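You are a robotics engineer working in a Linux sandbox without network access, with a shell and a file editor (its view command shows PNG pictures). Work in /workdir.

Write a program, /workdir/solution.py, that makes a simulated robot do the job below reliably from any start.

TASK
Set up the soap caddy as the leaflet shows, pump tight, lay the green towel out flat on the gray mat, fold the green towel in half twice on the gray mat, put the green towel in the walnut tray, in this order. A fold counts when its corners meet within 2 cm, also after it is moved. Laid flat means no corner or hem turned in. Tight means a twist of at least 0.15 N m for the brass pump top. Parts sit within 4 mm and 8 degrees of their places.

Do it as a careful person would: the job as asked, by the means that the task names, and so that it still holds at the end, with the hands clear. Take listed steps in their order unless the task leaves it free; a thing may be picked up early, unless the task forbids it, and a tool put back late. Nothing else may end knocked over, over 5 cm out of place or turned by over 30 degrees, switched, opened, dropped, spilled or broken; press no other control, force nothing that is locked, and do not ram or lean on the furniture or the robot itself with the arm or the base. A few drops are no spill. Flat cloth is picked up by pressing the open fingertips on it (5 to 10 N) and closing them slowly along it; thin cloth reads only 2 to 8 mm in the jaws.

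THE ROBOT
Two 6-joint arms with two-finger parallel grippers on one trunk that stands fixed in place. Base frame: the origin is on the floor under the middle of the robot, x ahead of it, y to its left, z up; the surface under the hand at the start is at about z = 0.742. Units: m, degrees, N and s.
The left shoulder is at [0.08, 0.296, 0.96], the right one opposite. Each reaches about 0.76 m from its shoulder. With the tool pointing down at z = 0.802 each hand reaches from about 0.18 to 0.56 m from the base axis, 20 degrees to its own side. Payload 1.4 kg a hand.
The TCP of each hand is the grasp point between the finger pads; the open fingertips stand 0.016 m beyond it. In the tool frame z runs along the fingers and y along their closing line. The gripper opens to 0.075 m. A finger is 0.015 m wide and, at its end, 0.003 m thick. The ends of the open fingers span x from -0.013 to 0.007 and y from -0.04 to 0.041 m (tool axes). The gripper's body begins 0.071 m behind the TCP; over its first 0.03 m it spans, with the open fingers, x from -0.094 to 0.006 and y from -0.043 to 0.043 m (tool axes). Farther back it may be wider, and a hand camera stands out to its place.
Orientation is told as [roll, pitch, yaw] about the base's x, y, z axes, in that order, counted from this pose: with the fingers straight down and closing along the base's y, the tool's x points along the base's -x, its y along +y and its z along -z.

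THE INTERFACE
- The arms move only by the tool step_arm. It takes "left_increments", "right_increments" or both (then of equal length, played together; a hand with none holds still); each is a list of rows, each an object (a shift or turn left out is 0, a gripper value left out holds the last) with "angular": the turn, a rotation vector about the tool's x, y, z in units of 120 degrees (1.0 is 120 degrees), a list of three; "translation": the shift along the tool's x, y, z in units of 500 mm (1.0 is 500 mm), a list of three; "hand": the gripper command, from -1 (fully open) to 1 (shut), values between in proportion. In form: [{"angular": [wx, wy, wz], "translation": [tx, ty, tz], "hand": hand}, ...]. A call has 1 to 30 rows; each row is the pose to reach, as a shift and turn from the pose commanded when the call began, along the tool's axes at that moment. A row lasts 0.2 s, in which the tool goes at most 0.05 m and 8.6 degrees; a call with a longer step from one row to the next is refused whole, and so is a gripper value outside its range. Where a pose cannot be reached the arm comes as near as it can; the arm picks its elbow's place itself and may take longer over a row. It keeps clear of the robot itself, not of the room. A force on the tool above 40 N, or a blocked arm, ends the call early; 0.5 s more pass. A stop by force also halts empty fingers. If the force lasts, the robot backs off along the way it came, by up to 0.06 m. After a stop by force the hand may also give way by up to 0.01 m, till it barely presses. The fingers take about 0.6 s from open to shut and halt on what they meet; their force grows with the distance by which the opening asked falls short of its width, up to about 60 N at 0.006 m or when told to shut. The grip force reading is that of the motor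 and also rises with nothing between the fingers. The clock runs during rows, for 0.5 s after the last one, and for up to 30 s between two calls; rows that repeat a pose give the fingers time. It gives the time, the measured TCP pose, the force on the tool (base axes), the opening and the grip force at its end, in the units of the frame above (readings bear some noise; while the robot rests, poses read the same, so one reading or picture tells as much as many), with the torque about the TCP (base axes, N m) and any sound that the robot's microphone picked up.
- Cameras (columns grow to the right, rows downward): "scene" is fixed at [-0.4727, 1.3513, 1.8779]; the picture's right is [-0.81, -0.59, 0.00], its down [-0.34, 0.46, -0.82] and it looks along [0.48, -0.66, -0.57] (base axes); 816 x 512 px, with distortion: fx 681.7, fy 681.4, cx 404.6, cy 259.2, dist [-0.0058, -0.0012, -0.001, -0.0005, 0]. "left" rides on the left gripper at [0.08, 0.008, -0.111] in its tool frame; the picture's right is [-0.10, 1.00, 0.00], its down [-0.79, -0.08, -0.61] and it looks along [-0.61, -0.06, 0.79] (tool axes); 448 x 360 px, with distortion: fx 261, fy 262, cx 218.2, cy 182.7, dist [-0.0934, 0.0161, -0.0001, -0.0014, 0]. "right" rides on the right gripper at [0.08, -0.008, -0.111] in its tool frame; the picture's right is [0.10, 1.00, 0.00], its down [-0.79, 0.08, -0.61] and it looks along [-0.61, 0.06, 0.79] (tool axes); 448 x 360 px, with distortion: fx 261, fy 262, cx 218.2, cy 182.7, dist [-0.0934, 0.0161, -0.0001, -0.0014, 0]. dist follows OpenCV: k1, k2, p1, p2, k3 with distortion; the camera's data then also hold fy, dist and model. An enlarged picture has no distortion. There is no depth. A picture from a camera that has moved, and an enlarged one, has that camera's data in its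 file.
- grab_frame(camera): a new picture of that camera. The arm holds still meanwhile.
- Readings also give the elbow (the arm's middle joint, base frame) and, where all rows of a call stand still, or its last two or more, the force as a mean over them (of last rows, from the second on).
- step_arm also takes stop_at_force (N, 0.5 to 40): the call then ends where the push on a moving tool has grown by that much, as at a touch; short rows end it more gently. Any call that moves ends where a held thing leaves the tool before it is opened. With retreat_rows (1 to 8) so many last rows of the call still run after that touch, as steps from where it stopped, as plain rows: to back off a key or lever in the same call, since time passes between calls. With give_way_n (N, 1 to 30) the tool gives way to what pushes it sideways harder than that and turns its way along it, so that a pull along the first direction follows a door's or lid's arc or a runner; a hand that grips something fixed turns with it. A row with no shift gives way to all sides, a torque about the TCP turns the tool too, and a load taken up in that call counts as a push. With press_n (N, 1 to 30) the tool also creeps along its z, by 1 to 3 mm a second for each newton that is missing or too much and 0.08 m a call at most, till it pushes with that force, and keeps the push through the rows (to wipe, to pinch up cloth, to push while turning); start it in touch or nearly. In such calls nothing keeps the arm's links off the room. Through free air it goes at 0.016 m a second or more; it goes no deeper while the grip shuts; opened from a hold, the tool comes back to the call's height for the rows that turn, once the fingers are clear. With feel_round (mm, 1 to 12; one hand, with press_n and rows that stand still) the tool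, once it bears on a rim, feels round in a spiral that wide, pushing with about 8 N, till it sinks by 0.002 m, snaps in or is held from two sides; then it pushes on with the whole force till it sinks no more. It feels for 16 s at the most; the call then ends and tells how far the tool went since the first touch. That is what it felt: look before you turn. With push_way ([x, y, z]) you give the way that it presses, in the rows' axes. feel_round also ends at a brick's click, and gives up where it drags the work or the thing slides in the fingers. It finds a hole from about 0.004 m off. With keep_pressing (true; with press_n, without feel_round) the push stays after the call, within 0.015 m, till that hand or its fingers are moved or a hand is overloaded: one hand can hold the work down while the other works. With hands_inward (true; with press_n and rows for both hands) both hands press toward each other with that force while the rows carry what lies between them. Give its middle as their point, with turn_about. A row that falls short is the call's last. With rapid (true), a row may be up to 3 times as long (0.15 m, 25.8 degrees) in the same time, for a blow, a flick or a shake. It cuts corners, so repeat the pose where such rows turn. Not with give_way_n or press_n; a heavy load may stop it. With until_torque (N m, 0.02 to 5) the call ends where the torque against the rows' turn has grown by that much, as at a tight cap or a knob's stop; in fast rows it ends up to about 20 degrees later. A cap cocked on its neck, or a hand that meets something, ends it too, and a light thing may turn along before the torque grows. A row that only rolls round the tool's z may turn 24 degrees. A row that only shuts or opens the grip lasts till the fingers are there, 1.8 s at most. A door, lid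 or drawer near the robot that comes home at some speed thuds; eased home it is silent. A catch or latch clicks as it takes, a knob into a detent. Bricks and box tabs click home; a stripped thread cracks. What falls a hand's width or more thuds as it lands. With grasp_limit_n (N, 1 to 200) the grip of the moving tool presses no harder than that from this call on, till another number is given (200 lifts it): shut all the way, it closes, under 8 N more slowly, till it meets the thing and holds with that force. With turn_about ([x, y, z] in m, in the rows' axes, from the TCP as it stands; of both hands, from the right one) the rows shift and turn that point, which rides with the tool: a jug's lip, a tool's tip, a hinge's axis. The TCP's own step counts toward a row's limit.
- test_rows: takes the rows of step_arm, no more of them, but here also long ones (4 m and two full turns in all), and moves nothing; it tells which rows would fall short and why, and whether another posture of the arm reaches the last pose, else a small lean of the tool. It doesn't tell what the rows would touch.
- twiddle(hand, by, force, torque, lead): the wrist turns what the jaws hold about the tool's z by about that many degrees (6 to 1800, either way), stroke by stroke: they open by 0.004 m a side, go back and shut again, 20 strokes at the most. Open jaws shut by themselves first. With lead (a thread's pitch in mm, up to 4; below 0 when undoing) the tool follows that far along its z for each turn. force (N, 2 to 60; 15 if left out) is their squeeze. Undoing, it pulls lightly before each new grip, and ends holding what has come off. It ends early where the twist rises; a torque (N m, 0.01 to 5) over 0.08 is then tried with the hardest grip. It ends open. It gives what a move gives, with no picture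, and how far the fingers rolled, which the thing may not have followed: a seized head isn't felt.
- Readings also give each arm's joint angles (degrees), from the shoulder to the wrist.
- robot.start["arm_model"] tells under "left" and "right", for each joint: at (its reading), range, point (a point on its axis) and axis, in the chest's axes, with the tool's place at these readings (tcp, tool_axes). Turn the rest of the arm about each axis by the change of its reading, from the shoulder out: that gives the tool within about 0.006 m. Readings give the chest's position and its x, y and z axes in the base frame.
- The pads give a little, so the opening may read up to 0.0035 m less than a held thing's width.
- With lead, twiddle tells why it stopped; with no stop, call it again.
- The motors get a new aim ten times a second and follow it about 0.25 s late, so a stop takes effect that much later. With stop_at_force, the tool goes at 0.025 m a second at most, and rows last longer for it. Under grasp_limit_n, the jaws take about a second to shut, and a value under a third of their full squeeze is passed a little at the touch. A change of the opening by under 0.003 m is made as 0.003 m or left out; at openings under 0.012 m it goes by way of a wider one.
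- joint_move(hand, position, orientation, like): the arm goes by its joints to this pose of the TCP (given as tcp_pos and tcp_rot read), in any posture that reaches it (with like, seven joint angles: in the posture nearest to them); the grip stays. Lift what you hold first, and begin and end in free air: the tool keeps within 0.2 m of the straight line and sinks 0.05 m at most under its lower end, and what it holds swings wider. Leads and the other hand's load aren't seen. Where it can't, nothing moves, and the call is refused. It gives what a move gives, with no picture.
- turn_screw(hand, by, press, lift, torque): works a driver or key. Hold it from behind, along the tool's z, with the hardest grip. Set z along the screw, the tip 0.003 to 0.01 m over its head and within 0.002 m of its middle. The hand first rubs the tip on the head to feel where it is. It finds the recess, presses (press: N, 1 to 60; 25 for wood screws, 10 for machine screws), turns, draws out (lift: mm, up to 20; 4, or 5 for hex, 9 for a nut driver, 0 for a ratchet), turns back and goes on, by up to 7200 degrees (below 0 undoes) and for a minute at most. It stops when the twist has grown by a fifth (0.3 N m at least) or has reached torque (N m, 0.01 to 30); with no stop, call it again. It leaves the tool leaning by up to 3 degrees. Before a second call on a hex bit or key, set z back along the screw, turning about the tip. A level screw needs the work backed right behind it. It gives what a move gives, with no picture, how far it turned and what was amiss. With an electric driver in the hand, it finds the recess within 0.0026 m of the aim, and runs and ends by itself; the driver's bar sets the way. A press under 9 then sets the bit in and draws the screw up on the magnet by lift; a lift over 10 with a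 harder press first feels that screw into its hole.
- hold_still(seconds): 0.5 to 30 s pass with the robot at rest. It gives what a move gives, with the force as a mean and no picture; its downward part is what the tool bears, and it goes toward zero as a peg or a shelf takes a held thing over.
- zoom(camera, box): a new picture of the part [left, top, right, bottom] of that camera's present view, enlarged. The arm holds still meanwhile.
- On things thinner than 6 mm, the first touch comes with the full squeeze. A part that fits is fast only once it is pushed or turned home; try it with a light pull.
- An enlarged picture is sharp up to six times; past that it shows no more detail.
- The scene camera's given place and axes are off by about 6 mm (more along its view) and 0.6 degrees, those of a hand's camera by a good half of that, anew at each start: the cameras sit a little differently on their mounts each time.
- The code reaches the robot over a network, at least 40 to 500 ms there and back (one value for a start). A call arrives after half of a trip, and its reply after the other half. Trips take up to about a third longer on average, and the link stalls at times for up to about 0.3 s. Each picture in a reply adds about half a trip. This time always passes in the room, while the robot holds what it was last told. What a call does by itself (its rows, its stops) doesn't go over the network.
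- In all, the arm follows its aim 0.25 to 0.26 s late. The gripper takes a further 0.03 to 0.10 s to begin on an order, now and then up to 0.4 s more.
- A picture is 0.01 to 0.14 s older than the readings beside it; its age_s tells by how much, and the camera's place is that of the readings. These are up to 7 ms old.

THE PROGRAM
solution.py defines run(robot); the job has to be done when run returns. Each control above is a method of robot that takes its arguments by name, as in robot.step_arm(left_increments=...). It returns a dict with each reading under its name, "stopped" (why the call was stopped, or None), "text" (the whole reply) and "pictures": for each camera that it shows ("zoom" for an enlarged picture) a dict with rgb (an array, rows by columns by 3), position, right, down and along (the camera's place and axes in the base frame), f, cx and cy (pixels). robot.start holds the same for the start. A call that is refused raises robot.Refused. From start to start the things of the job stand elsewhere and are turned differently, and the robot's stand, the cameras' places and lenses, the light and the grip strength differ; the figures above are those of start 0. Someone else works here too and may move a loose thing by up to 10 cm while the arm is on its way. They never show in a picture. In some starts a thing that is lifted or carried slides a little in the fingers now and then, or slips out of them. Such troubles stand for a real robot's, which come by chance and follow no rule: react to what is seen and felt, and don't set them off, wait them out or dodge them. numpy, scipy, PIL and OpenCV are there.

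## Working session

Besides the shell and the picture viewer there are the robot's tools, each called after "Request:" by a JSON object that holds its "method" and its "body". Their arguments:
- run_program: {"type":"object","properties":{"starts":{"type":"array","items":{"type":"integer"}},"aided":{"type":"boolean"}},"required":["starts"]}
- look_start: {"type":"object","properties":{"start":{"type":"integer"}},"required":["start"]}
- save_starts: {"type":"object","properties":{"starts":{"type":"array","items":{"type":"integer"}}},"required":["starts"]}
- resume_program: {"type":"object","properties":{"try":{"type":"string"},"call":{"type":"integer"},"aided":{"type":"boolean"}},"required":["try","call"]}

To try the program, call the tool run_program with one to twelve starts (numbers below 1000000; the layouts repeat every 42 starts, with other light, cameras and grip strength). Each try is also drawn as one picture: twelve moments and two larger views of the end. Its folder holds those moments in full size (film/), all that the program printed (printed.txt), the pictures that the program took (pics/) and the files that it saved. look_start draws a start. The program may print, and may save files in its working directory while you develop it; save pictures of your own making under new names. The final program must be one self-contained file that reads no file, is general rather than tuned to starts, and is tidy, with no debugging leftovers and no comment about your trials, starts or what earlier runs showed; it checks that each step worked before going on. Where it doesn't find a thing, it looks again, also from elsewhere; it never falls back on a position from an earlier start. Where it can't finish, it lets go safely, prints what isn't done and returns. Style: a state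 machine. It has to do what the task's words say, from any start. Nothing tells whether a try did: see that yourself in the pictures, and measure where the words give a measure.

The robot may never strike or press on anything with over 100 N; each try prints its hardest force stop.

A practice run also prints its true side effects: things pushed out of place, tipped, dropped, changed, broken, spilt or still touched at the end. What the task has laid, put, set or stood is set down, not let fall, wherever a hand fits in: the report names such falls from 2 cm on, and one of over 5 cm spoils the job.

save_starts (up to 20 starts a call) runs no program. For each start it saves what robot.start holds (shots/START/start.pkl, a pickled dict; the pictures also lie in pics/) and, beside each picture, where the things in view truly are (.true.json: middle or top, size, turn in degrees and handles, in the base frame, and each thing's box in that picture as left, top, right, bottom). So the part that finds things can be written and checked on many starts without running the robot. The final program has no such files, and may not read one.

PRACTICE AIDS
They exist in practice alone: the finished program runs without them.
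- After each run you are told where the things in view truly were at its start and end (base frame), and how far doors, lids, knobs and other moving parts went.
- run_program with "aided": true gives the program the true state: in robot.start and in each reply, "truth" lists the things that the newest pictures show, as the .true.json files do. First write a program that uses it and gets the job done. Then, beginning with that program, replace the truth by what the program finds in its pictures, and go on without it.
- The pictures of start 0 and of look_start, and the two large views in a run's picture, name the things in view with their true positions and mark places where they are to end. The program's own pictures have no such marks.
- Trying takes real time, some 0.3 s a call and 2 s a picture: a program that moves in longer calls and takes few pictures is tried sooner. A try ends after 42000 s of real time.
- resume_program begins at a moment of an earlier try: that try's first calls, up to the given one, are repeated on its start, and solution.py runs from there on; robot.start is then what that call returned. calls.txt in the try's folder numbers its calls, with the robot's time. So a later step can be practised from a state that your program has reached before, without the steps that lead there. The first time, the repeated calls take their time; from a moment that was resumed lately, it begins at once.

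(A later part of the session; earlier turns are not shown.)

```bash
cd /workdir/dev; sh res.sh 077; sh res.sh 066; grep -n "def layer_corners" -A45 src/70_cloth.py
```

```text
328 p[6,2]/2 p[1,1]/10 f1m6o-12[[-1,5],[-1,9]] p[11,3]/30 f2m10o-67c3[5,10,3,-18][1,-0,-3,3]=28 p[9,7]/1 p[1,1]/19 f1m8o-17[[-2,7],[11,14]] p[5,7]/2 p[0,-0]/9 f1m5o-14[[-1,4],[-2,9]] p[14,8]/12 f2m8o-69[0,4,4,-9][-1,-2,1,2]=13 traym9o-13@[6,-10][2,4,4,-9][-2,-2,0,4]=14 p[1,6]/14
329 p[9,5]/3 p[2,1]/20 f1m8o-14[[-1,7],[11,15]] p[5,4]/3 p[-1,-1]/7 f1m7o-12[[0,3],[4,6]] p[12,0]/15 f2m7o-50[-1,3,6,-8][-2,-1,2,1]=14 traym7o-16@[4,-7][2,4,5,-10][-3,-2,1,5]=16 p[2,2]/16
330 p[0,7]/2 p[-0,2]/10 f1m5o-21[[2,0],[-4,5]] p[14,3]/16 f2m7o-40[1,1,7,-9][-2,0,-0,2]=16 traym8o-15@[3,-6][5,1,5,-11][-4,-1,-0,5]=19 p[2,3]/17
332 p[5,6]/1 p[5,1]/17 f1m6o6[[1,4],[8,13]] p[9,-1]/12 f2m10o-6[-1,3,1,-4][1,2,0,-4]=10 traym9o-7@[6,15][5,7,-2,-10][0,1,1,-2]=17 p[4,6]/21
333 p[7,4]/3 p[-8,-4]/9 f1m11o-13[[-1,4],[1,8]] p[12,-5]/13 f2m8o-22[-3,0,7,-4][2,3,-2,-4]=11 traym7o-12@[7,5][-1,1,5,-5][1,2,-1,-1]=10 p[3,3]/13
339 p[9,2]/2 p[-0,1]/12 f1m7o-13[[-3,5],[8,9]] p[7,5]/11 f2m7o-17[-2,3,4,-6][2,-3,1,-0]=10 traym9o-13@[9,9][6,2,2,-10][-1,-3,1,4]=16 p[4,3]/16
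355 p[7,4]/3 p[2,1]/11 f1m9o-4c5[[0,6],[3,9]] p[7,-2]/11 f2m8o-19[-3,3,7,-6][3,3,-3,-2]=13 traym7o-12@[11,-7][0,2,5,-7][-1,2,-2,1]=12 p[2,2]/12
357 p[8,2]/4 p[3,-1]/16 f1m6o-5[[-3,6],[3,15]] p[3,-4]/14 f2m10o-2[-3,3,3,-3][5,4,-2,-8]=14 traym9o-17@[6,1][3,3,1,-7][3,3,-3,-3]=12 p[4,6]/13
358 p[6,9]/3 p[5,-9]/10 f1m7o4[[0,7],[3,8]] p[15,2]/21 f2m9o-51[-2,3,11,-11][-1,-1,1,1]=22 p[8,7]/3 p[1,-3]/13 f1m6o-16[[-2,8],[6,11]] p[9,1]/9 f2m7o-51[-5,3,5,-2][3,2,-1,-5]=11 traym9o-18@[1,-4][-2,3,3,-4][3,1,-2,-2]=7 p[-0,5]/9
361 p[5,5]/2 p[-0,4]/11 f1m7o-11[[-1,6],[2,9]] p[22,12]/16 f2m9o-17[-7,-2,13,-3][-5,-5,7,3]=23 p[4,3]/2 p[0,3]/9 f1m5o-21[[1,2],[0,6]] p[14,-2]/14 f2m7o-19[-1,1,7,-6][1,2,-3,-1]=13 traym8o-15@[-2,-4][1,0,6,-8][1,2,-5,2]=16 p[1,3]/13
366 p[6,5]/2 p[2,5]/10 f1m6o-19[[0,4],[3,10]] p[19,-5]/14 f2m8o-32[-6,-2,11,-3][3,3,-3,-4]=18 p[7,7]/2 p[1,-0]/8 f1m6o-4[[8,4],[6,7]] p[13,-10]/16 f2m8o-22c2[-2,1,8,-7][-2,5,-1,-2]=15 traym6o-6@[-8,-8][2,1,6,-9][-3,4,-2,1]=16 p[-3,6]/15
368 p[7,5]/2 p[-0,2]/8 f1m5o-21[[0,7],[-2,7]] p[13,7]/15 f2m7o-58[-3,3,7,-7][-1,-2,1,2]=14 traym7o-9@[6,-7][-0,2,5,-7][-3,-2,1,4]=13 p[1,1]/14
296 p[2,9]/1 p[1,-1]/7 f1m5o-19[[4,1],[0,4]] p[14,1]/28 f2m8o-43c66[4,2,8,-14][-0,3,3,-6]=23 p[5,5]/1 p[-5,4]/4 f1m5o-24[[0,5],[3,9]] p[7,-0]/12 f2m9o-55[-1,3,2,-4][3,3,-2,-4]=11 traym11o-8@[5,2][2,4,1,-7][3,4,-4,-3]=13 p[3,3]/16
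297 p[6,6]/4 p[2,-3]/9 f1m12o-12[[-2,5],[4,9]] p[15,3]/13 f2m8o-22[-5,-1,10,-4][-3,-4,3,3]=17 traym10o-10@[6,6][-6,-3,11,-3][-3,-4,3,5]=18 p[2,3]/15
300 p[10,-2]/2 p[-12,16]/2 f1m7o-14[[-7,11],[16,16]] p[4,1]/5 p[1,1]/11 f1m6o-13[[-3,3],[1,9]] p[13,-3]/13 f2m7o-52[-5,-2,10,-2][-1,-1,1,1]=15 traym8o-11@[3,12][-6,-3,10,-0][-0,-1,0,1]=16 p[2,3]/11
302 p[8,4]/3 p[2,-2]/18 f1m9o-9[[-3,7],[9,17]] p[5,2]/13 f2m7o-21[-5,2,4,-1][7,3,-2,-8]=15 traym14o-9@[2,11][-1,3,3,-6][4,1,-2,-3]=9 p[3,5]/11
303 p[7,3]/4 p[1,-0]/13 f1m11o-18[[-3,7],[5,12]] p[10,-10]/12 f2m7o-27[-6,1,8,-3][3,2,-1,-3]=15 traym10o-12@[6,5][-3,1,5,-3][3,1,-2,-2]=10 p[4,3]/10
304 p[8,3]/5 p[3,0]/18 f1m11o-10[[-4,9],[7,15]] p[6,2]/9 f2m10o-14[-7,2,4,2][1,1,3,-5]=11 traym9o-10@[6,6][-3,-0,2,1][1,1,2,-5]=7 p[3,5]/9
305 p[10,3]/2 p[-15,18]/2 f1m8o-15[[-3,9],[17,16]] p[8,4]/2 p[-0,-2]/11 f1m6o-9[[-2,6],[6,10]] p[11,-1]/13 f2m7o-23[-5,1,8,-4][4,1,-1,-4]=13 traym9o-18@[4,4][2,1,4,-7][2,1,-1,-1]=11 p[1,3]/12
306 p[4,5]/2 p[2,-1]/10 f1m7o-21[[-2,5],[4,8]] p[13,6]/1 f2m8o-56[-3,1,8,-7][-2,-5,5,2]=16 traym11o-14@[-4,6][-0,1,6,-7][-2,-5,3,4]=13 p[-1,3]/15
309 p[7,4]/4 p[2,1]/15 f1m6o1[[-3,7],[6,12]] p[4,-4]/13 f2m9o2[-5,3,3,-1][4,5,-2,-7]=12 traym7o-5@[8,-8][-2,2,4,-4][4,3,-3,-5]=10 p[-1,7]/12
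310 p[4,6]/1 p[2,0]/10 f1m5o-15[[2,1],[-5,7]] p[10,3]/27 f2m7o-13c9[5,6,6,-18][-6,-3,-1,9]=27 p[7,8]/2 p[-7,0]/3 f1m5o-15[[0,4],[3,9]] p[11,-1]/10 f2m11o-7[-0,4,2,-5][1,1,-0,-2]=9 traym10o-8@[5,-4][2,4,2,-7][-0,-0,-0,0]=11 p[4,6]/12
312 p[6,5]/2 p[4,0]/14 f1m3o-14[[2,5],[6,11]] p[8,-1]/14 f2m9o-33[-4,1,5,-2][5,6,-4,-7]=14 traym9o-20@[-0,-5][-2,0,6,-5][4,5,-5,-4]=11 p[-1,8]/11
313 p[6,5]/2 p[0,2]/10 f1m8o-10[[1,4],[5,8]] p[10,-8]/12 f2m8o-24[-3,1,7,-5][2,2,-3,-1]=12 traym9o-14@[3,7][0,-0,6,-6][-0,2,-2,0]=12 p[3,-1]/12
25:def layer_corners(view, place, ways):
26-    """Where folded cloth has its outermost corner and that of its top layer, along two ways from a place.
27-
28-    The top layer is the inmost stretch of cloth that no edge crosses.
29-    """
30-    steps = np.arange(-0.06, 0.03, 0.0005)
31-    pixels = view.project(place + steps[:, None] * ways[0] + steps[:, None, None] * ways[1])
32-    green = sample(view.likeness(GREEN), pixels) > 0.5
33-    down, right = np.gradient(np.log(sample(view.rgb.mean(-1), pixels) + 4))
34-    slope = np.hypot(cv2.GaussianBlur(down, (0, 0), 3, sigmaY=0.6), cv2.GaussianBlur(right, (0, 0), 0.6, sigmaY=3))
35-    plain = green & (slope < 3.2 * np.median(np.append(slope[green], 0)))
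36-    corners = []
37-    for mask in (green, plain):
38-        labels = cv2.connectedComponents(cv2.erode(np.uint8(mask), disc(8)))[1]
39-        inmost = labels == np.bincount(labels[:40, :40].ravel(), minlength=2)[1:].argmax() + 1
40-        row, column = np.unravel_index((inmost + steps + steps[:, None]).argmax(), inmost.shape)
41-        corners.append(steps[[column, row]] + 0.004)
42-    return corners
43-
44-
45-class Patch:
46-    """The towel as these views show it from above: its outline, and where that runs out of sight.
47-
48-    The smallest rectangle around it has its length along a direction that points to the left.
49-    """
50-    CELL = 0.002
51-
52-    def __init__(self, views, around, solids, layers=1, reach=0.4):
53-        self.views, self.solids = views, solids
54-        green, hidden = True, False
55-        for height in (0.002 * layers, 0.005 * layers):
56-            self.chart = Chart(around[:2] - reach, around[:2] + reach, MAT_TOP + height, self.CELL)
57-            total, count = self.chart.votes(views, GREEN, solids)
58-            green, hidden = green & (total > 0.5 * count), hidden | (count == 0)
59-        green = cv2.morphologyEx(cv2.morphologyEx(np.uint8(green), cv2.MORPH_OPEN, disc(1)), cv2.MORPH_CLOSE, disc(3))
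60-        rings = cv2.findContours(green, cv2.RETR_EXTERNAL, cv2.CHAIN_APPROX_NONE)[0]
61-        ring = max(rings, key=cv2.contourArea, default=np.zeros((3, 1, 2), np.int32))
62-        self.area = cv2.contourArea(ring) * self.CELL ** 2
63-        self.outline = self.chart.place(ring[:, 0])
64-        self.mask = cv2.drawContours(np.zeros_like(green), [ring], 0, 1, -1)
65-        self.inside = self.chart.points[self.mask > 0]
66-        self.middle = self.inside.mean(0)
67-        self.unsure = self.outline[cv2.dilate(np.uint8(hidden), disc(3))[ring[:, 0, 1], ring[:, 0, 0]] > 0]
68-        box = self.chart.place(cv2.boxPoints(cv2.minAreaRect(ring)))
69-        sides = sorted(np.diff(box[:3], axis=0), key=norm, reverse=True)
70-        self.size = norm(np.array(sides))
```

```bash
cd /workdir/dev; cat src/10_geometry.py src/20_things.py
```

```text
"""Sets up the soap caddy, then spreads the towel, folds it twice and lays it in the tray.

The job is a state machine (class Job, at the end). Above it stand its means: the arms'
kinematics, models of the things, edge fitting in the hand cameras' pictures (which also
calibrates the arms), motion with collision checks, and the handling of parts and of cloth.
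Lengths are in m, angles in radians; poses are 4 x 4 matrices in the base frame.
"""
import copy
import itertools
from collections import Counter
from types import SimpleNamespace

import cv2
import numpy as np
from scipy.sparse.csgraph import dijkstra
from scipy.spatial.distance import cdist
from scipy.spatial.transform import Rotation

DEG = np.pi / 180
TABLE = 0.740
MAT_TOP = 0.742
OPEN = 0.075
FINGERTIP = 0.016
UP = np.array([0.0, 0.0, 1.0])


class Setback(Exception):
    """A step did not work out and may be tried again."""


# ---------------------------------------------------------------- poses

def turn(axis, angle):
    """Turn about the x, y or z axis; an array of angles gives an array of poses."""
    i, j = {'x': (1, 2), 'y': (2, 0), 'z': (0, 1)}[axis]
    out = np.zeros(np.shape(angle) + (4, 4)) + np.eye(4)
    out[..., i, i] = out[..., j, j] = np.cos(angle)
    out[..., j, i] = np.sin(angle)
    out[..., i, j] = -np.sin(angle)
    return out


def shift(offset):
    out = np.zeros(np.shape(offset)[:-1] + (4, 4)) + np.eye(4)
    out[..., :3, 3] = offset
    return out


def spin(vector):
    out = np.eye(4)
    out[:3, :3] = Rotation.from_rotvec(vector).as_matrix()
    return out


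def raised(pose, height):
    return shift(np.multiply.outer(height, UP)) @ pose


def inverse(pose):
    return np.linalg.inv(pose)


def apply(pose, points):
    """Points (n x 3) carried by one pose or by each of an array of poses."""
    points = np.asarray(points, float)
    if points.ndim == 1:
        return pose[..., :3, :3] @ points + pose[..., :3, 3]
    return points @ np.swapaxes(pose[..., :3, :3], -1, -2) + pose[..., None, :3, 3]


def norm(vectors):
    return np.linalg.norm(vectors, axis=-1)


def unit(vectors):
    return vectors / np.maximum(norm(vectors), 1e-12)[..., None]


def bearing(vector):
    return np.arctan2(vector[..., 1], vector[..., 0])


def heading(angle):
    return np.stack([np.cos(angle), np.sin(angle), np.zeros(np.shape(angle))], -1)


def wrap(angle, period=2 * np.pi):
    return (angle + period / 2) % period - period / 2


def between(first, second):
    """Shift and rotation vector, in base axes, from one pose to another."""
    return second[:3, 3] - first[:3, 3], Rotation.from_matrix(second[:3, :3] @ first[:3, :3].T).as_rotvec()


def nudged(pose, offset, vector):
    """The pose shifted, and turned about its own origin, in base axes."""
    return shift(pose[:3, 3] + offset) @ spin(vector) @ shift(-pose[:3, 3]) @ pose


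def line(first, second, step=0.015, twist=6 * DEG):
    """Evenly spaced poses after the first one up to the second."""
    offset, vector = between(first, second)
    count = max(1, int(np.ceil(max(norm(offset) / step, norm(vector) / twist))))
    return np.array([nudged(first, offset * k / count, vector * k / count) for k in range(1, count + 1)])


def hand_pose(position, yaw=0.0, tilt=0.0, lean=0.0):
    """Fingers down, camera facing yaw; tilt swings the fingers that way, lean swings them sideways."""
    return shift(position) @ turn('z', yaw) @ turn('y', np.pi - np.asarray(tilt)) @ turn('x', lean)


def grid(*axes):
    """All combinations of the given values, as one flat array for each axis."""
    return [axis.ravel() for axis in np.meshgrid(*axes, indexing='ij')]


# ---------------------------------------------------------------- kinematics

ARM_BASE = {'left': np.array([0.06, 0.3, 0.96]), 'right': np.array([0.06, -0.3, 0.96])}
LINKS = [('z', (0, 0, 0)), ('y', (0.02, 0, 0)), ('y', (0, 0, 0.264)), ('y', (-0.06, 0, 0.245)),
         ('x', (0, 0, 0.074)), ('z', (0, 0, 0))]
WRIST_TO_TCP = np.array([0.044, 0.0, 0.1663])
JOINT_LOW = np.array([-140, -60, 32, -87, -87, -117]) * DEG
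JOINT_HIGH = np.array([140, 115, 150, 87, 87, 117]) * DEG
JOINT_RESERVE = np.array([5, 2, 9, 1.5, 1.5, 1.5]) * DEG
LINK_MASSES = [(1, 1.4, (0, 0, 0.13)), (2, 1.0, (-0.03, 0, 0.12)), (3, 0.5, (0, 0, 0.04)),
               (4, 0.4, (0, 0, 0)), (5, 0.7, (0.005, 0, 0.07))]


def link_frames(side, joints):
    frame, frames = shift(ARM_BASE[side]), []
    for k, (axis, offset) in enumerate(LINKS):
        frame = frame @ shift(offset) @ turn(axis, joints[..., k])
        frames.append(frame)
    return frames


def tool_pose(frames):
    return frames[-1] @ shift(WRIST_TO_TCP)


def forward(side, joints):
    return tool_pose(link_frames(side, joints))


def joint_axes(frames):
    """A point on each joint's axis, and its direction."""
    points = np.stack([frame[..., :3, 3] for frame in frames], -2)
    axes = np.stack([frame[..., :3, 'xyz'.index(link[0])] for frame, link in zip(frames, LINKS)], -2)
    return points, axes


def backward(side, pose):
    """Joint angles for a pose or an array of poses; out of reach, the elbow is past its limit."""
    wrist = apply(pose, -WRIST_TO_TCP) - ARM_BASE[side]
    swing = bearing(wrist)
    rest = turn('z', -swing) @ pose
    pitch = np.arctan2(rest[..., 0, 2], rest[..., 2, 2]) % (2 * np.pi)
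    out = norm(wrist[..., :2]) - 0.02 - 0.074 * np.sin(pitch)
    high = wrist[..., 2] - 0.074 * np.cos(pitch)
    upper, lower = 0.264, np.hypot(0.06, 0.245)
    bend = np.arccos(np.clip((out ** 2 + high ** 2 - upper ** 2 - lower ** 2) / (2 * upper * lower), -1, 1))
    shoulder = np.arctan2(out, high) - np.arctan2(lower * np.sin(bend), upper + lower * np.cos(bend))
    elbow = bend + np.arctan2(0.06, 0.245)
    return np.stack([swing, shoulder, elbow, pitch - shoulder - elbow,
                     -np.arcsin(np.clip(rest[..., 1, 2], -1, 1)),
                     np.arctan2(rest[..., 1, 0], rest[..., 1, 1])], -1)


def leeway(joints, reserve=0.0):
    """How far the joints are from their nearest limit."""
    return (np.minimum(joints - JOINT_LOW, JOINT_HIGH - joints) + reserve).min(-1)


def jacobian(frames):
    """How the tool shifts and turns with each joint."""
    points, axes = joint_axes(frames)
    levers = apply(frames[-1], WRIST_TO_TCP)[..., None, :] - points
    return np.swapaxes(np.concatenate([np.cross(axes, levers), axes], -1), -1, -2)


def gravity_load(frames):
    """Torque of the arm's own weight on joints 2 to 5, in units of its usual size."""
    points, axes = joint_axes(frames)
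    torque, sinking = np.zeros(points.shape[:-1]), 9.81 * np.cross(axes, UP)
    for link, mass, centre in LINK_MASSES:
        lever = apply(frames[link], centre)[..., None, :] - points
        torque[..., :link + 1] += mass * (lever * sinking).sum(-1)[..., :link + 1]
    return torque[..., 1:5] / [6, 3, 0.5, 0.3]


class Rig:
    """How an arm and its camera truly stand, as against the motors' readings.

    The arm's own values are 6 joint offsets, 4 sags under load, 3 backlashes, 6 errors in the pose of
    its base and 3 in the place of its tool. They are followed by 6 errors of the camera's mount.
    """
    SPREAD = np.repeat([0.01, 0.05, 0.006, 0.002, 0.015, 0.012, 0.004, 0.003, 0.006], [3, 3, 4, 3, 3, 3, 3, 3, 3])
    OWN, MOST_TURN = 22, 0.15

    def __init__(self, side, stated_mount):
        self.side = side
        self.stated_mount = stated_mount
        self.values = np.zeros(len(self.SPREAD))

    def basis(self, joints, play):
        """How each of the arm's own values shows in the joint angles."""
        frames = link_frames(self.side, joints)
        out = np.zeros(np.shape(joints) + (self.OWN,))
        out[..., :6] = out[..., 13:19] = np.eye(6)
        out[..., range(1, 5), range(6, 10)] = gravity_load(frames)
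        out[..., (0, 4, 5), range(10, 13)] = (play + 0 * joints)[..., (0, 4, 5)]
        lever = apply(frames[-1], WRIST_TO_TCP) - ARM_BASE[self.side]
        out[..., :3, 16:19], out[..., :3, 19:] = np.cross(lever[..., None, :], np.eye(3)), frames[-1][..., :3, :3]
        moves = jacobian(frames)
        back = np.swapaxes(moves, -1, -2)
        turns = np.linalg.inv(back @ moves + 1e-4 * np.eye(6)) @ back @ out[..., 13:]
        excess = np.abs(turns @ self.values[13:self.OWN]).max(-1) / self.MOST_TURN
        out[..., 13:] = turns / np.maximum(excess, 1)[..., None, None]
        return out

    def error(self, joints, play=0.0):
        """True joint angles less the read ones; play tells which way each joint last went."""
        return self.basis(joints, play) @ self.values[:self.OWN]

    def firmness(self):
        """Inverse covariance of the values: each is small, and so is their effect on the TCP's usual place."""
        joints = backward(self.side, hand_pose(ARM_BASE[self.side] + [0.33, 0, -0.12]))
        effect = np.pad(jacobian(link_frames(self.side, joints))[:3] @ self.basis(joints, 0), ((0, 0), (0, 6)))
        return np.diag(self.SPREAD ** -2) + effect.T @ effect / 0.005 ** 2

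    def mount(self):
        return self.stated_mount @ shift(self.values[-6:-3]) @ spin(self.values[-3:])


# ---------------------------------------------------------------- shapes

def ball(radius):
    lattice = np.array([p for p in itertools.product((-1, 0, 1), repeat=3) if any(p)], float)
    return unit(lattice) * radius


def block(size, rounding, foot=0.0):
    """Corner points of a box with rounded edges that stands on the height foot."""
    half = np.array(size) / 2 - rounding
    corners = np.array(list(itertools.product((-1, 1), repeat=3)))
    points = [corner * half + p for corner in corners for p in ball(rounding) if (p * corner >= 0).all()]
    return np.array(points) + [0, 0, foot + size[2] / 2]


def drum(radius, foot, top, bevel=0.0005):
    around = heading(np.arange(32) * np.pi / 16)
    levels = [(radius - bevel, foot), (radius, foot + bevel), (radius, top - bevel), (radius - bevel, top)]
    return np.vstack([around * r + UP * z for r, z in levels])


def rod(start, end, radius):
    return np.vstack([ball(radius) + start, ball(radius) + end])


def round_rim(centre, diameter, count=28):
    """Points and outward directions along the edge of a round hollow."""
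    outward = heading(np.arange(count) * 2 * np.pi / count)
    return np.hstack([centre + outward * diameter / 2, outward])


def square_rim(centre, size, count=10):
    along = np.linspace(-0.85, 0.85, count)[:, None]
    half = np.array([size[0], size[1], 0]) / 2
    sides = [(heading(a), heading(a + np.pi / 2)) for a in np.arange(4) * np.pi / 2]
    return np.vstack([np.hstack([centre + (out + along * side) * half, out + 0 * along]) for out, side in sides])


class Solid:
    """A box, or an upright cylinder, for collision and line-of-sight checks."""

    def __init__(self, pose, size, is_round=False):
        self.pose, self.half, self.is_round = pose, np.array(size) / 2, is_round

    def placed(self, pose):
        return Solid(pose @ self.pose, self.half * 2, self.is_round)

    def bounds(self):
        extent = np.abs(self.pose[:3, :3]) @ self.half
        return self.pose[:3, 3] - extent, self.pose[:3, 3] + extent

    def skin(self):
        """A few points all over its surface."""
        points = np.stack(grid(*[(-1.0, 0.0, 1.0)] * 3), -1)
        if self.is_round:
            points[:, :2] = unit(points[:, :2])
        return apply(self.pose, points * self.half)

    def distance(self, points):
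        local = apply(inverse(self.pose), points)
        if self.is_round:
            beyond = np.stack([norm(local[..., :2]), np.abs(local[..., 2])], -1) - self.half[1:]
        else:
            beyond = np.abs(local) - self.half
        return norm(np.maximum(beyond, 0)) + np.minimum(beyond.max(-1), 0)

    def hides(self, eye, points, margin=0.001):
        back = inverse(self.pose)
        start = apply(back, eye)
        way = apply(back, points) - start + 1e-12
        first, second = (-self.half - margin - start) / way, (self.half + margin - start) / way
        enter, leave = np.minimum(first, second).max(-1), np.maximum(first, second).min(-1)
        return (enter < leave) & (leave > 0) & (enter < 1 - 0.004 / norm(way))


class Balls:
    """A cluster of balls as an obstacle."""

    def __init__(self, centres, radii):
        self.centres, self.radii = centres, radii

    def bounds(self):
        return self.centres.min(0) - self.radii.max(), self.centres.max(0) + self.radii.max()

    def distance(self, points):
        return (cdist(points.reshape(-1, 3), self.centres) - self.radii).min(-1).reshape(points.shape[:-1])


def gap(centres, radii, obstacles, enough=0.032):
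    """Least distance, up to enough, from each set of balls (... x n x 3) to the obstacles."""
    least = np.full(centres.shape[:-1], enough)
    radii = np.broadcast_to(radii, least.shape)
    least, radii, points = least.ravel(), radii.ravel(), centres.reshape(-1, 3)
    low, high = points.T - radii - enough, points.T + radii + enough
    for obstacle in obstacles:
        first, last = obstacle.bounds()
        near = np.nonzero((low[2] < last[2]) & (high[2] > first[2]))[0]
        for k in (0, 1):
            near = near[(low[k, near] < last[k]) & (high[k, near] > first[k])]
        if len(near):
            least[near] = np.minimum(least[near], obstacle.distance(points[near]) - radii[near])
    return least.reshape(centres.shape[:-1]).min(-1)


def box_solid(size, foot=0.0, x=0.0):
    return Solid(shift([x, 0, foot + size[2] / 2]), size)


def walls(size, thickness):
    spans = [size[:2], size[1::-1]] * 2
    return [box_solid((thickness, length, size[2]), x=(apart - thickness) / 2).placed(turn('z', k * np.pi / 2))
            for k, (apart, length) in enumerate(spans)]


def drum_solid(radius, foot, top):
    return Solid(shift([0, 0, (foot + top) / 2]), (2 * radius, 2 * radius, top - foot), True)


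class Thing:
    """A rigid thing: convex pieces and rims for the cameras, solids for the hands, and its pose.

    The colour is told against the table's wood (log red/green, log green/blue, log brightness),
    as lower and upper bounds. A part that is seated has a base, with which it moves.
    """

    def __init__(self, name, colour, pieces, solids, rims=()):
        self.name, self.colour, self.pieces, self.own_solids = name, np.array(colour), pieces, solids
        self.rims = np.vstack(rims) if len(rims) else np.zeros((0, 6))
        self.points = np.vstack(pieces)
        self.middle = (self.points.min(0) + self.points.max(0)) / 2
        self.pose = None
        self.base, self.pose_on_base = None, None

    def centre(self):
        return apply(self.pose, self.middle)

    def foot(self):
        return apply(self.pose, self.points)[:, 2].min()

    def solids(self, pose=None):
        pose = self.pose if pose is None else pose
        return [] if pose is None else [solid.placed(pose) for solid in self.own_solids]

    def resting(self, attitude, floor=TABLE):
        """The pose in which it lies on the floor in that attitude, its middle over the origin."""
        middle = apply(attitude, self.middle)
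        return shift([-middle[0], -middle[1], floor - apply(attitude, self.points)[:, 2].min()]) @ attitude


# ---------------------------------------------------------------- the things of the job

BLUE = [(-0.9, -0.9, -1.4), (-0.19, -0.31, 0.1)]
RED = [(0.3, -0.1, -1.2), (0.9, 0.45, 0.2)]
CREAM = [(-0.12, -0.02, -0.55), (-0.022, 0.14, 0.6)]
BRASS = [(0.03, 0.23, -1.3), (0.3, 1.2, 0.3)]
BEECH = [(0.05, 0.05, -0.9), (0.17, 0.25, 0.3)]
WHITE = [(-0.18, -0.34, -0.15), (-0.04, -0.15, 0.8)]
GRAY = [(-0.2, -0.38, -0.6), (-0.06, -0.18, 0.05)]
WALNUT = [(0.06, -0.25, -1.9), (0.4, 0.1, -0.55)]
GREEN = [(-0.6, -0.27, -1.6), (-0.175, 0.15, 0.3)]

MAT_SIZE = (0.31, 0.41)
TRAY_SIZE = (0.18, 0.23, 0.022)
CADDY_HEIGHT = 0.022
BOTTLE_POCKET = np.array([0.0335, 0.034, CADDY_HEIGHT])
CANDLE_POCKET = np.array([0.0335, -0.0375, CADDY_HEIGHT])
DISH_POCKET = np.array([-0.032, 0.0, CADDY_HEIGHT])
BOTTLE_SHOULDER = 0.076
BOTTLE_HEIGHT = 0.090
THREAD_START = 0.086
THREAD_END = 0.079
THREAD_PITCH = 0.003
STAND_HEIGHT = 0.040
TUBE_LENGTH = 0.0365
LEAFLET_LEAN = 27 * DEG


def make_things():
    board = turn('y', LEAFLET_LEAN)
    things = [
        Thing('mat', GRAY, [block(MAT_SIZE + (0.002,), 0.0001)], []),
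        Thing('caddy', WHITE, [block((0.136, 0.136, CADDY_HEIGHT), 0.002)],
              [box_solid((0.136, 0.136, CADDY_HEIGHT))],
              [square_rim(BOTTLE_POCKET, (0.051, 0.051)), round_rim(CANDLE_POCKET, 0.043),
               square_rim(DISH_POCKET, (0.0573, 0.0773))]),
        Thing('bottle', BLUE,
              [block((0.05, 0.05, BOTTLE_SHOULDER), 0.002), drum(0.010, BOTTLE_SHOULDER, BOTTLE_HEIGHT)],
              [box_solid((0.05, 0.05, BOTTLE_SHOULDER)), drum_solid(0.010, BOTTLE_SHOULDER, BOTTLE_HEIGHT)],
              [round_rim(UP * BOTTLE_HEIGHT, 0.012, 16)]),
        Thing('candle', RED, [drum(0.021, 0, 0.05, 0.002)], [drum_solid(0.021, 0, 0.05)]),
        Thing('dish', BLUE, [block((0.056, 0.076, 0.018), 0.002)], [box_solid((0.056, 0.076, 0.018))],
              [square_rim(UP * 0.018, (0.043, 0.063))]),
        Thing('soap', CREAM, [block((0.04, 0.06, 0.022), 0.004)], [box_solid((0.04, 0.06, 0.022))]),
        Thing('stand', BEECH, [block((0.056, 0.056, STAND_HEIGHT), 0.002)],
              [box_solid((0.056, 0.056, STAND_HEIGHT))]),
        Thing('pump', BRASS,
              [drum(0.015, 0, 0.019), drum(0.0043, 0.019, 0.0345), drum(0.0093, 0.0345, 0.0453, 0.001),
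               rod((0, 0, 0.0407), (0.03, 0, 0.0398), 0.0028), rod((0.03, 0, 0.0398), (0.032, 0, 0.0355), 0.0022),
               rod((0, 0, 0), (0, 0, 0.0026 - TUBE_LENGTH), 0.0026)],
              [drum_solid(0.015, 0, 0.019), drum_solid(0.009, 0.019, 0.045),
               box_solid((0.034, 0.006, 0.011), 0.033, 0.017), drum_solid(0.0025, -TUBE_LENGTH, 0)]),
        Thing('tray', WALNUT, [block(TRAY_SIZE, 0.004)], walls(TRAY_SIZE, 0.006)),
        Thing('leaflet', WHITE, [apply(board, block((0.004, 0.42, 0.297), 0.0005))],
              [Solid(board @ shift([0.08, 0, 0.15]), (0.166, 0.422, 0.3))]),
    ]
    return {thing.name: thing for thing in things}


# ---------------------------------------------------------------- the robot's own shape

FINGER_OUTLINE = [(0.006, -0.065), (0.006, FINGERTIP), (-0.008, FINGERTIP), (-0.049, -0.028),
                  (-0.075, -0.043), (-0.096, -0.048), (-0.096, -0.065)]


def finger_thickness(z):
    return np.interp(z, (-0.065, -0.055, -0.035, -0.01, FINGERTIP), (0.024, 0.024, 0.015, 0.008, 0.003))


def finger_skin():
    """Points on both faces of a finger whose pad lies at y = 0."""
    corners = np.array(FINGER_OUTLINE)
    flat = [a + (b - a) * t for a, b in zip(corners, corners[1:])
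            for t in np.linspace(0, 1, int(norm(b - a) / 0.007) + 1, endpoint=False)]
    flat += [(x, z) for z in (0.003, -0.009, -0.021, -0.036, -0.055) for x in np.arange(-0.005, z - 0.016, -0.013)]
    x, z = np.array(flat).T
    return np.vstack([np.stack([x, 0 * x, z], -1), np.stack([x, finger_thickness(z), z], -1)])


FINGER_SKIN = finger_skin()
HAND_BALLS = np.array(
    [(x, y, -0.08, 0.014) for x in (-0.084, -0.064, -0.044, -0.024, -0.005) for y in (-0.032, -0.011, 0.011, 0.032)]
    + [(-0.044, 0, z, 0.032) for z in (-0.11, -0.135, -0.16, -0.185)] + [(-0.08, 0, -0.105, 0.02)]
    + [(x, 0, -0.122, 0.012) for x in (0.0, 0.02, 0.04, 0.06)] + [(0.086, 0, -0.12, 0.023)])
ARM_BALLS = {1: [(0, 0, z, 0.045) for z in (0.07, 0.14, 0.2)],
             2: [(0, 0, 0, 0.055)] + [(-0.06, 0, z, 0.042) for z in (0.04, 0.09, 0.14, 0.19, 0.245)],
             3: [(0, 0, 0.035, 0.036), (-0.07, 0, 0.068, 0.046)]}
ROBOT_BODY = [Solid(shift([0.037, 0, 0.824]), (0.256, 0.91, 0.058)), Solid(shift([0, 0, 1.3]), (0.1, 0.1, 0.9), True),
              Solid(shift([0.06, 0.3, 0.92]), (0.12, 0.12, 0.16), True),
              Solid(shift([0.06, -0.3, 0.92]), (0.12, 0.12, 0.16), True)]


def finger_points(opening):
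    one = FINGER_SKIN + [0, opening / 2, 0]
    return np.vstack([one, one * [1, -1, 1]])
```

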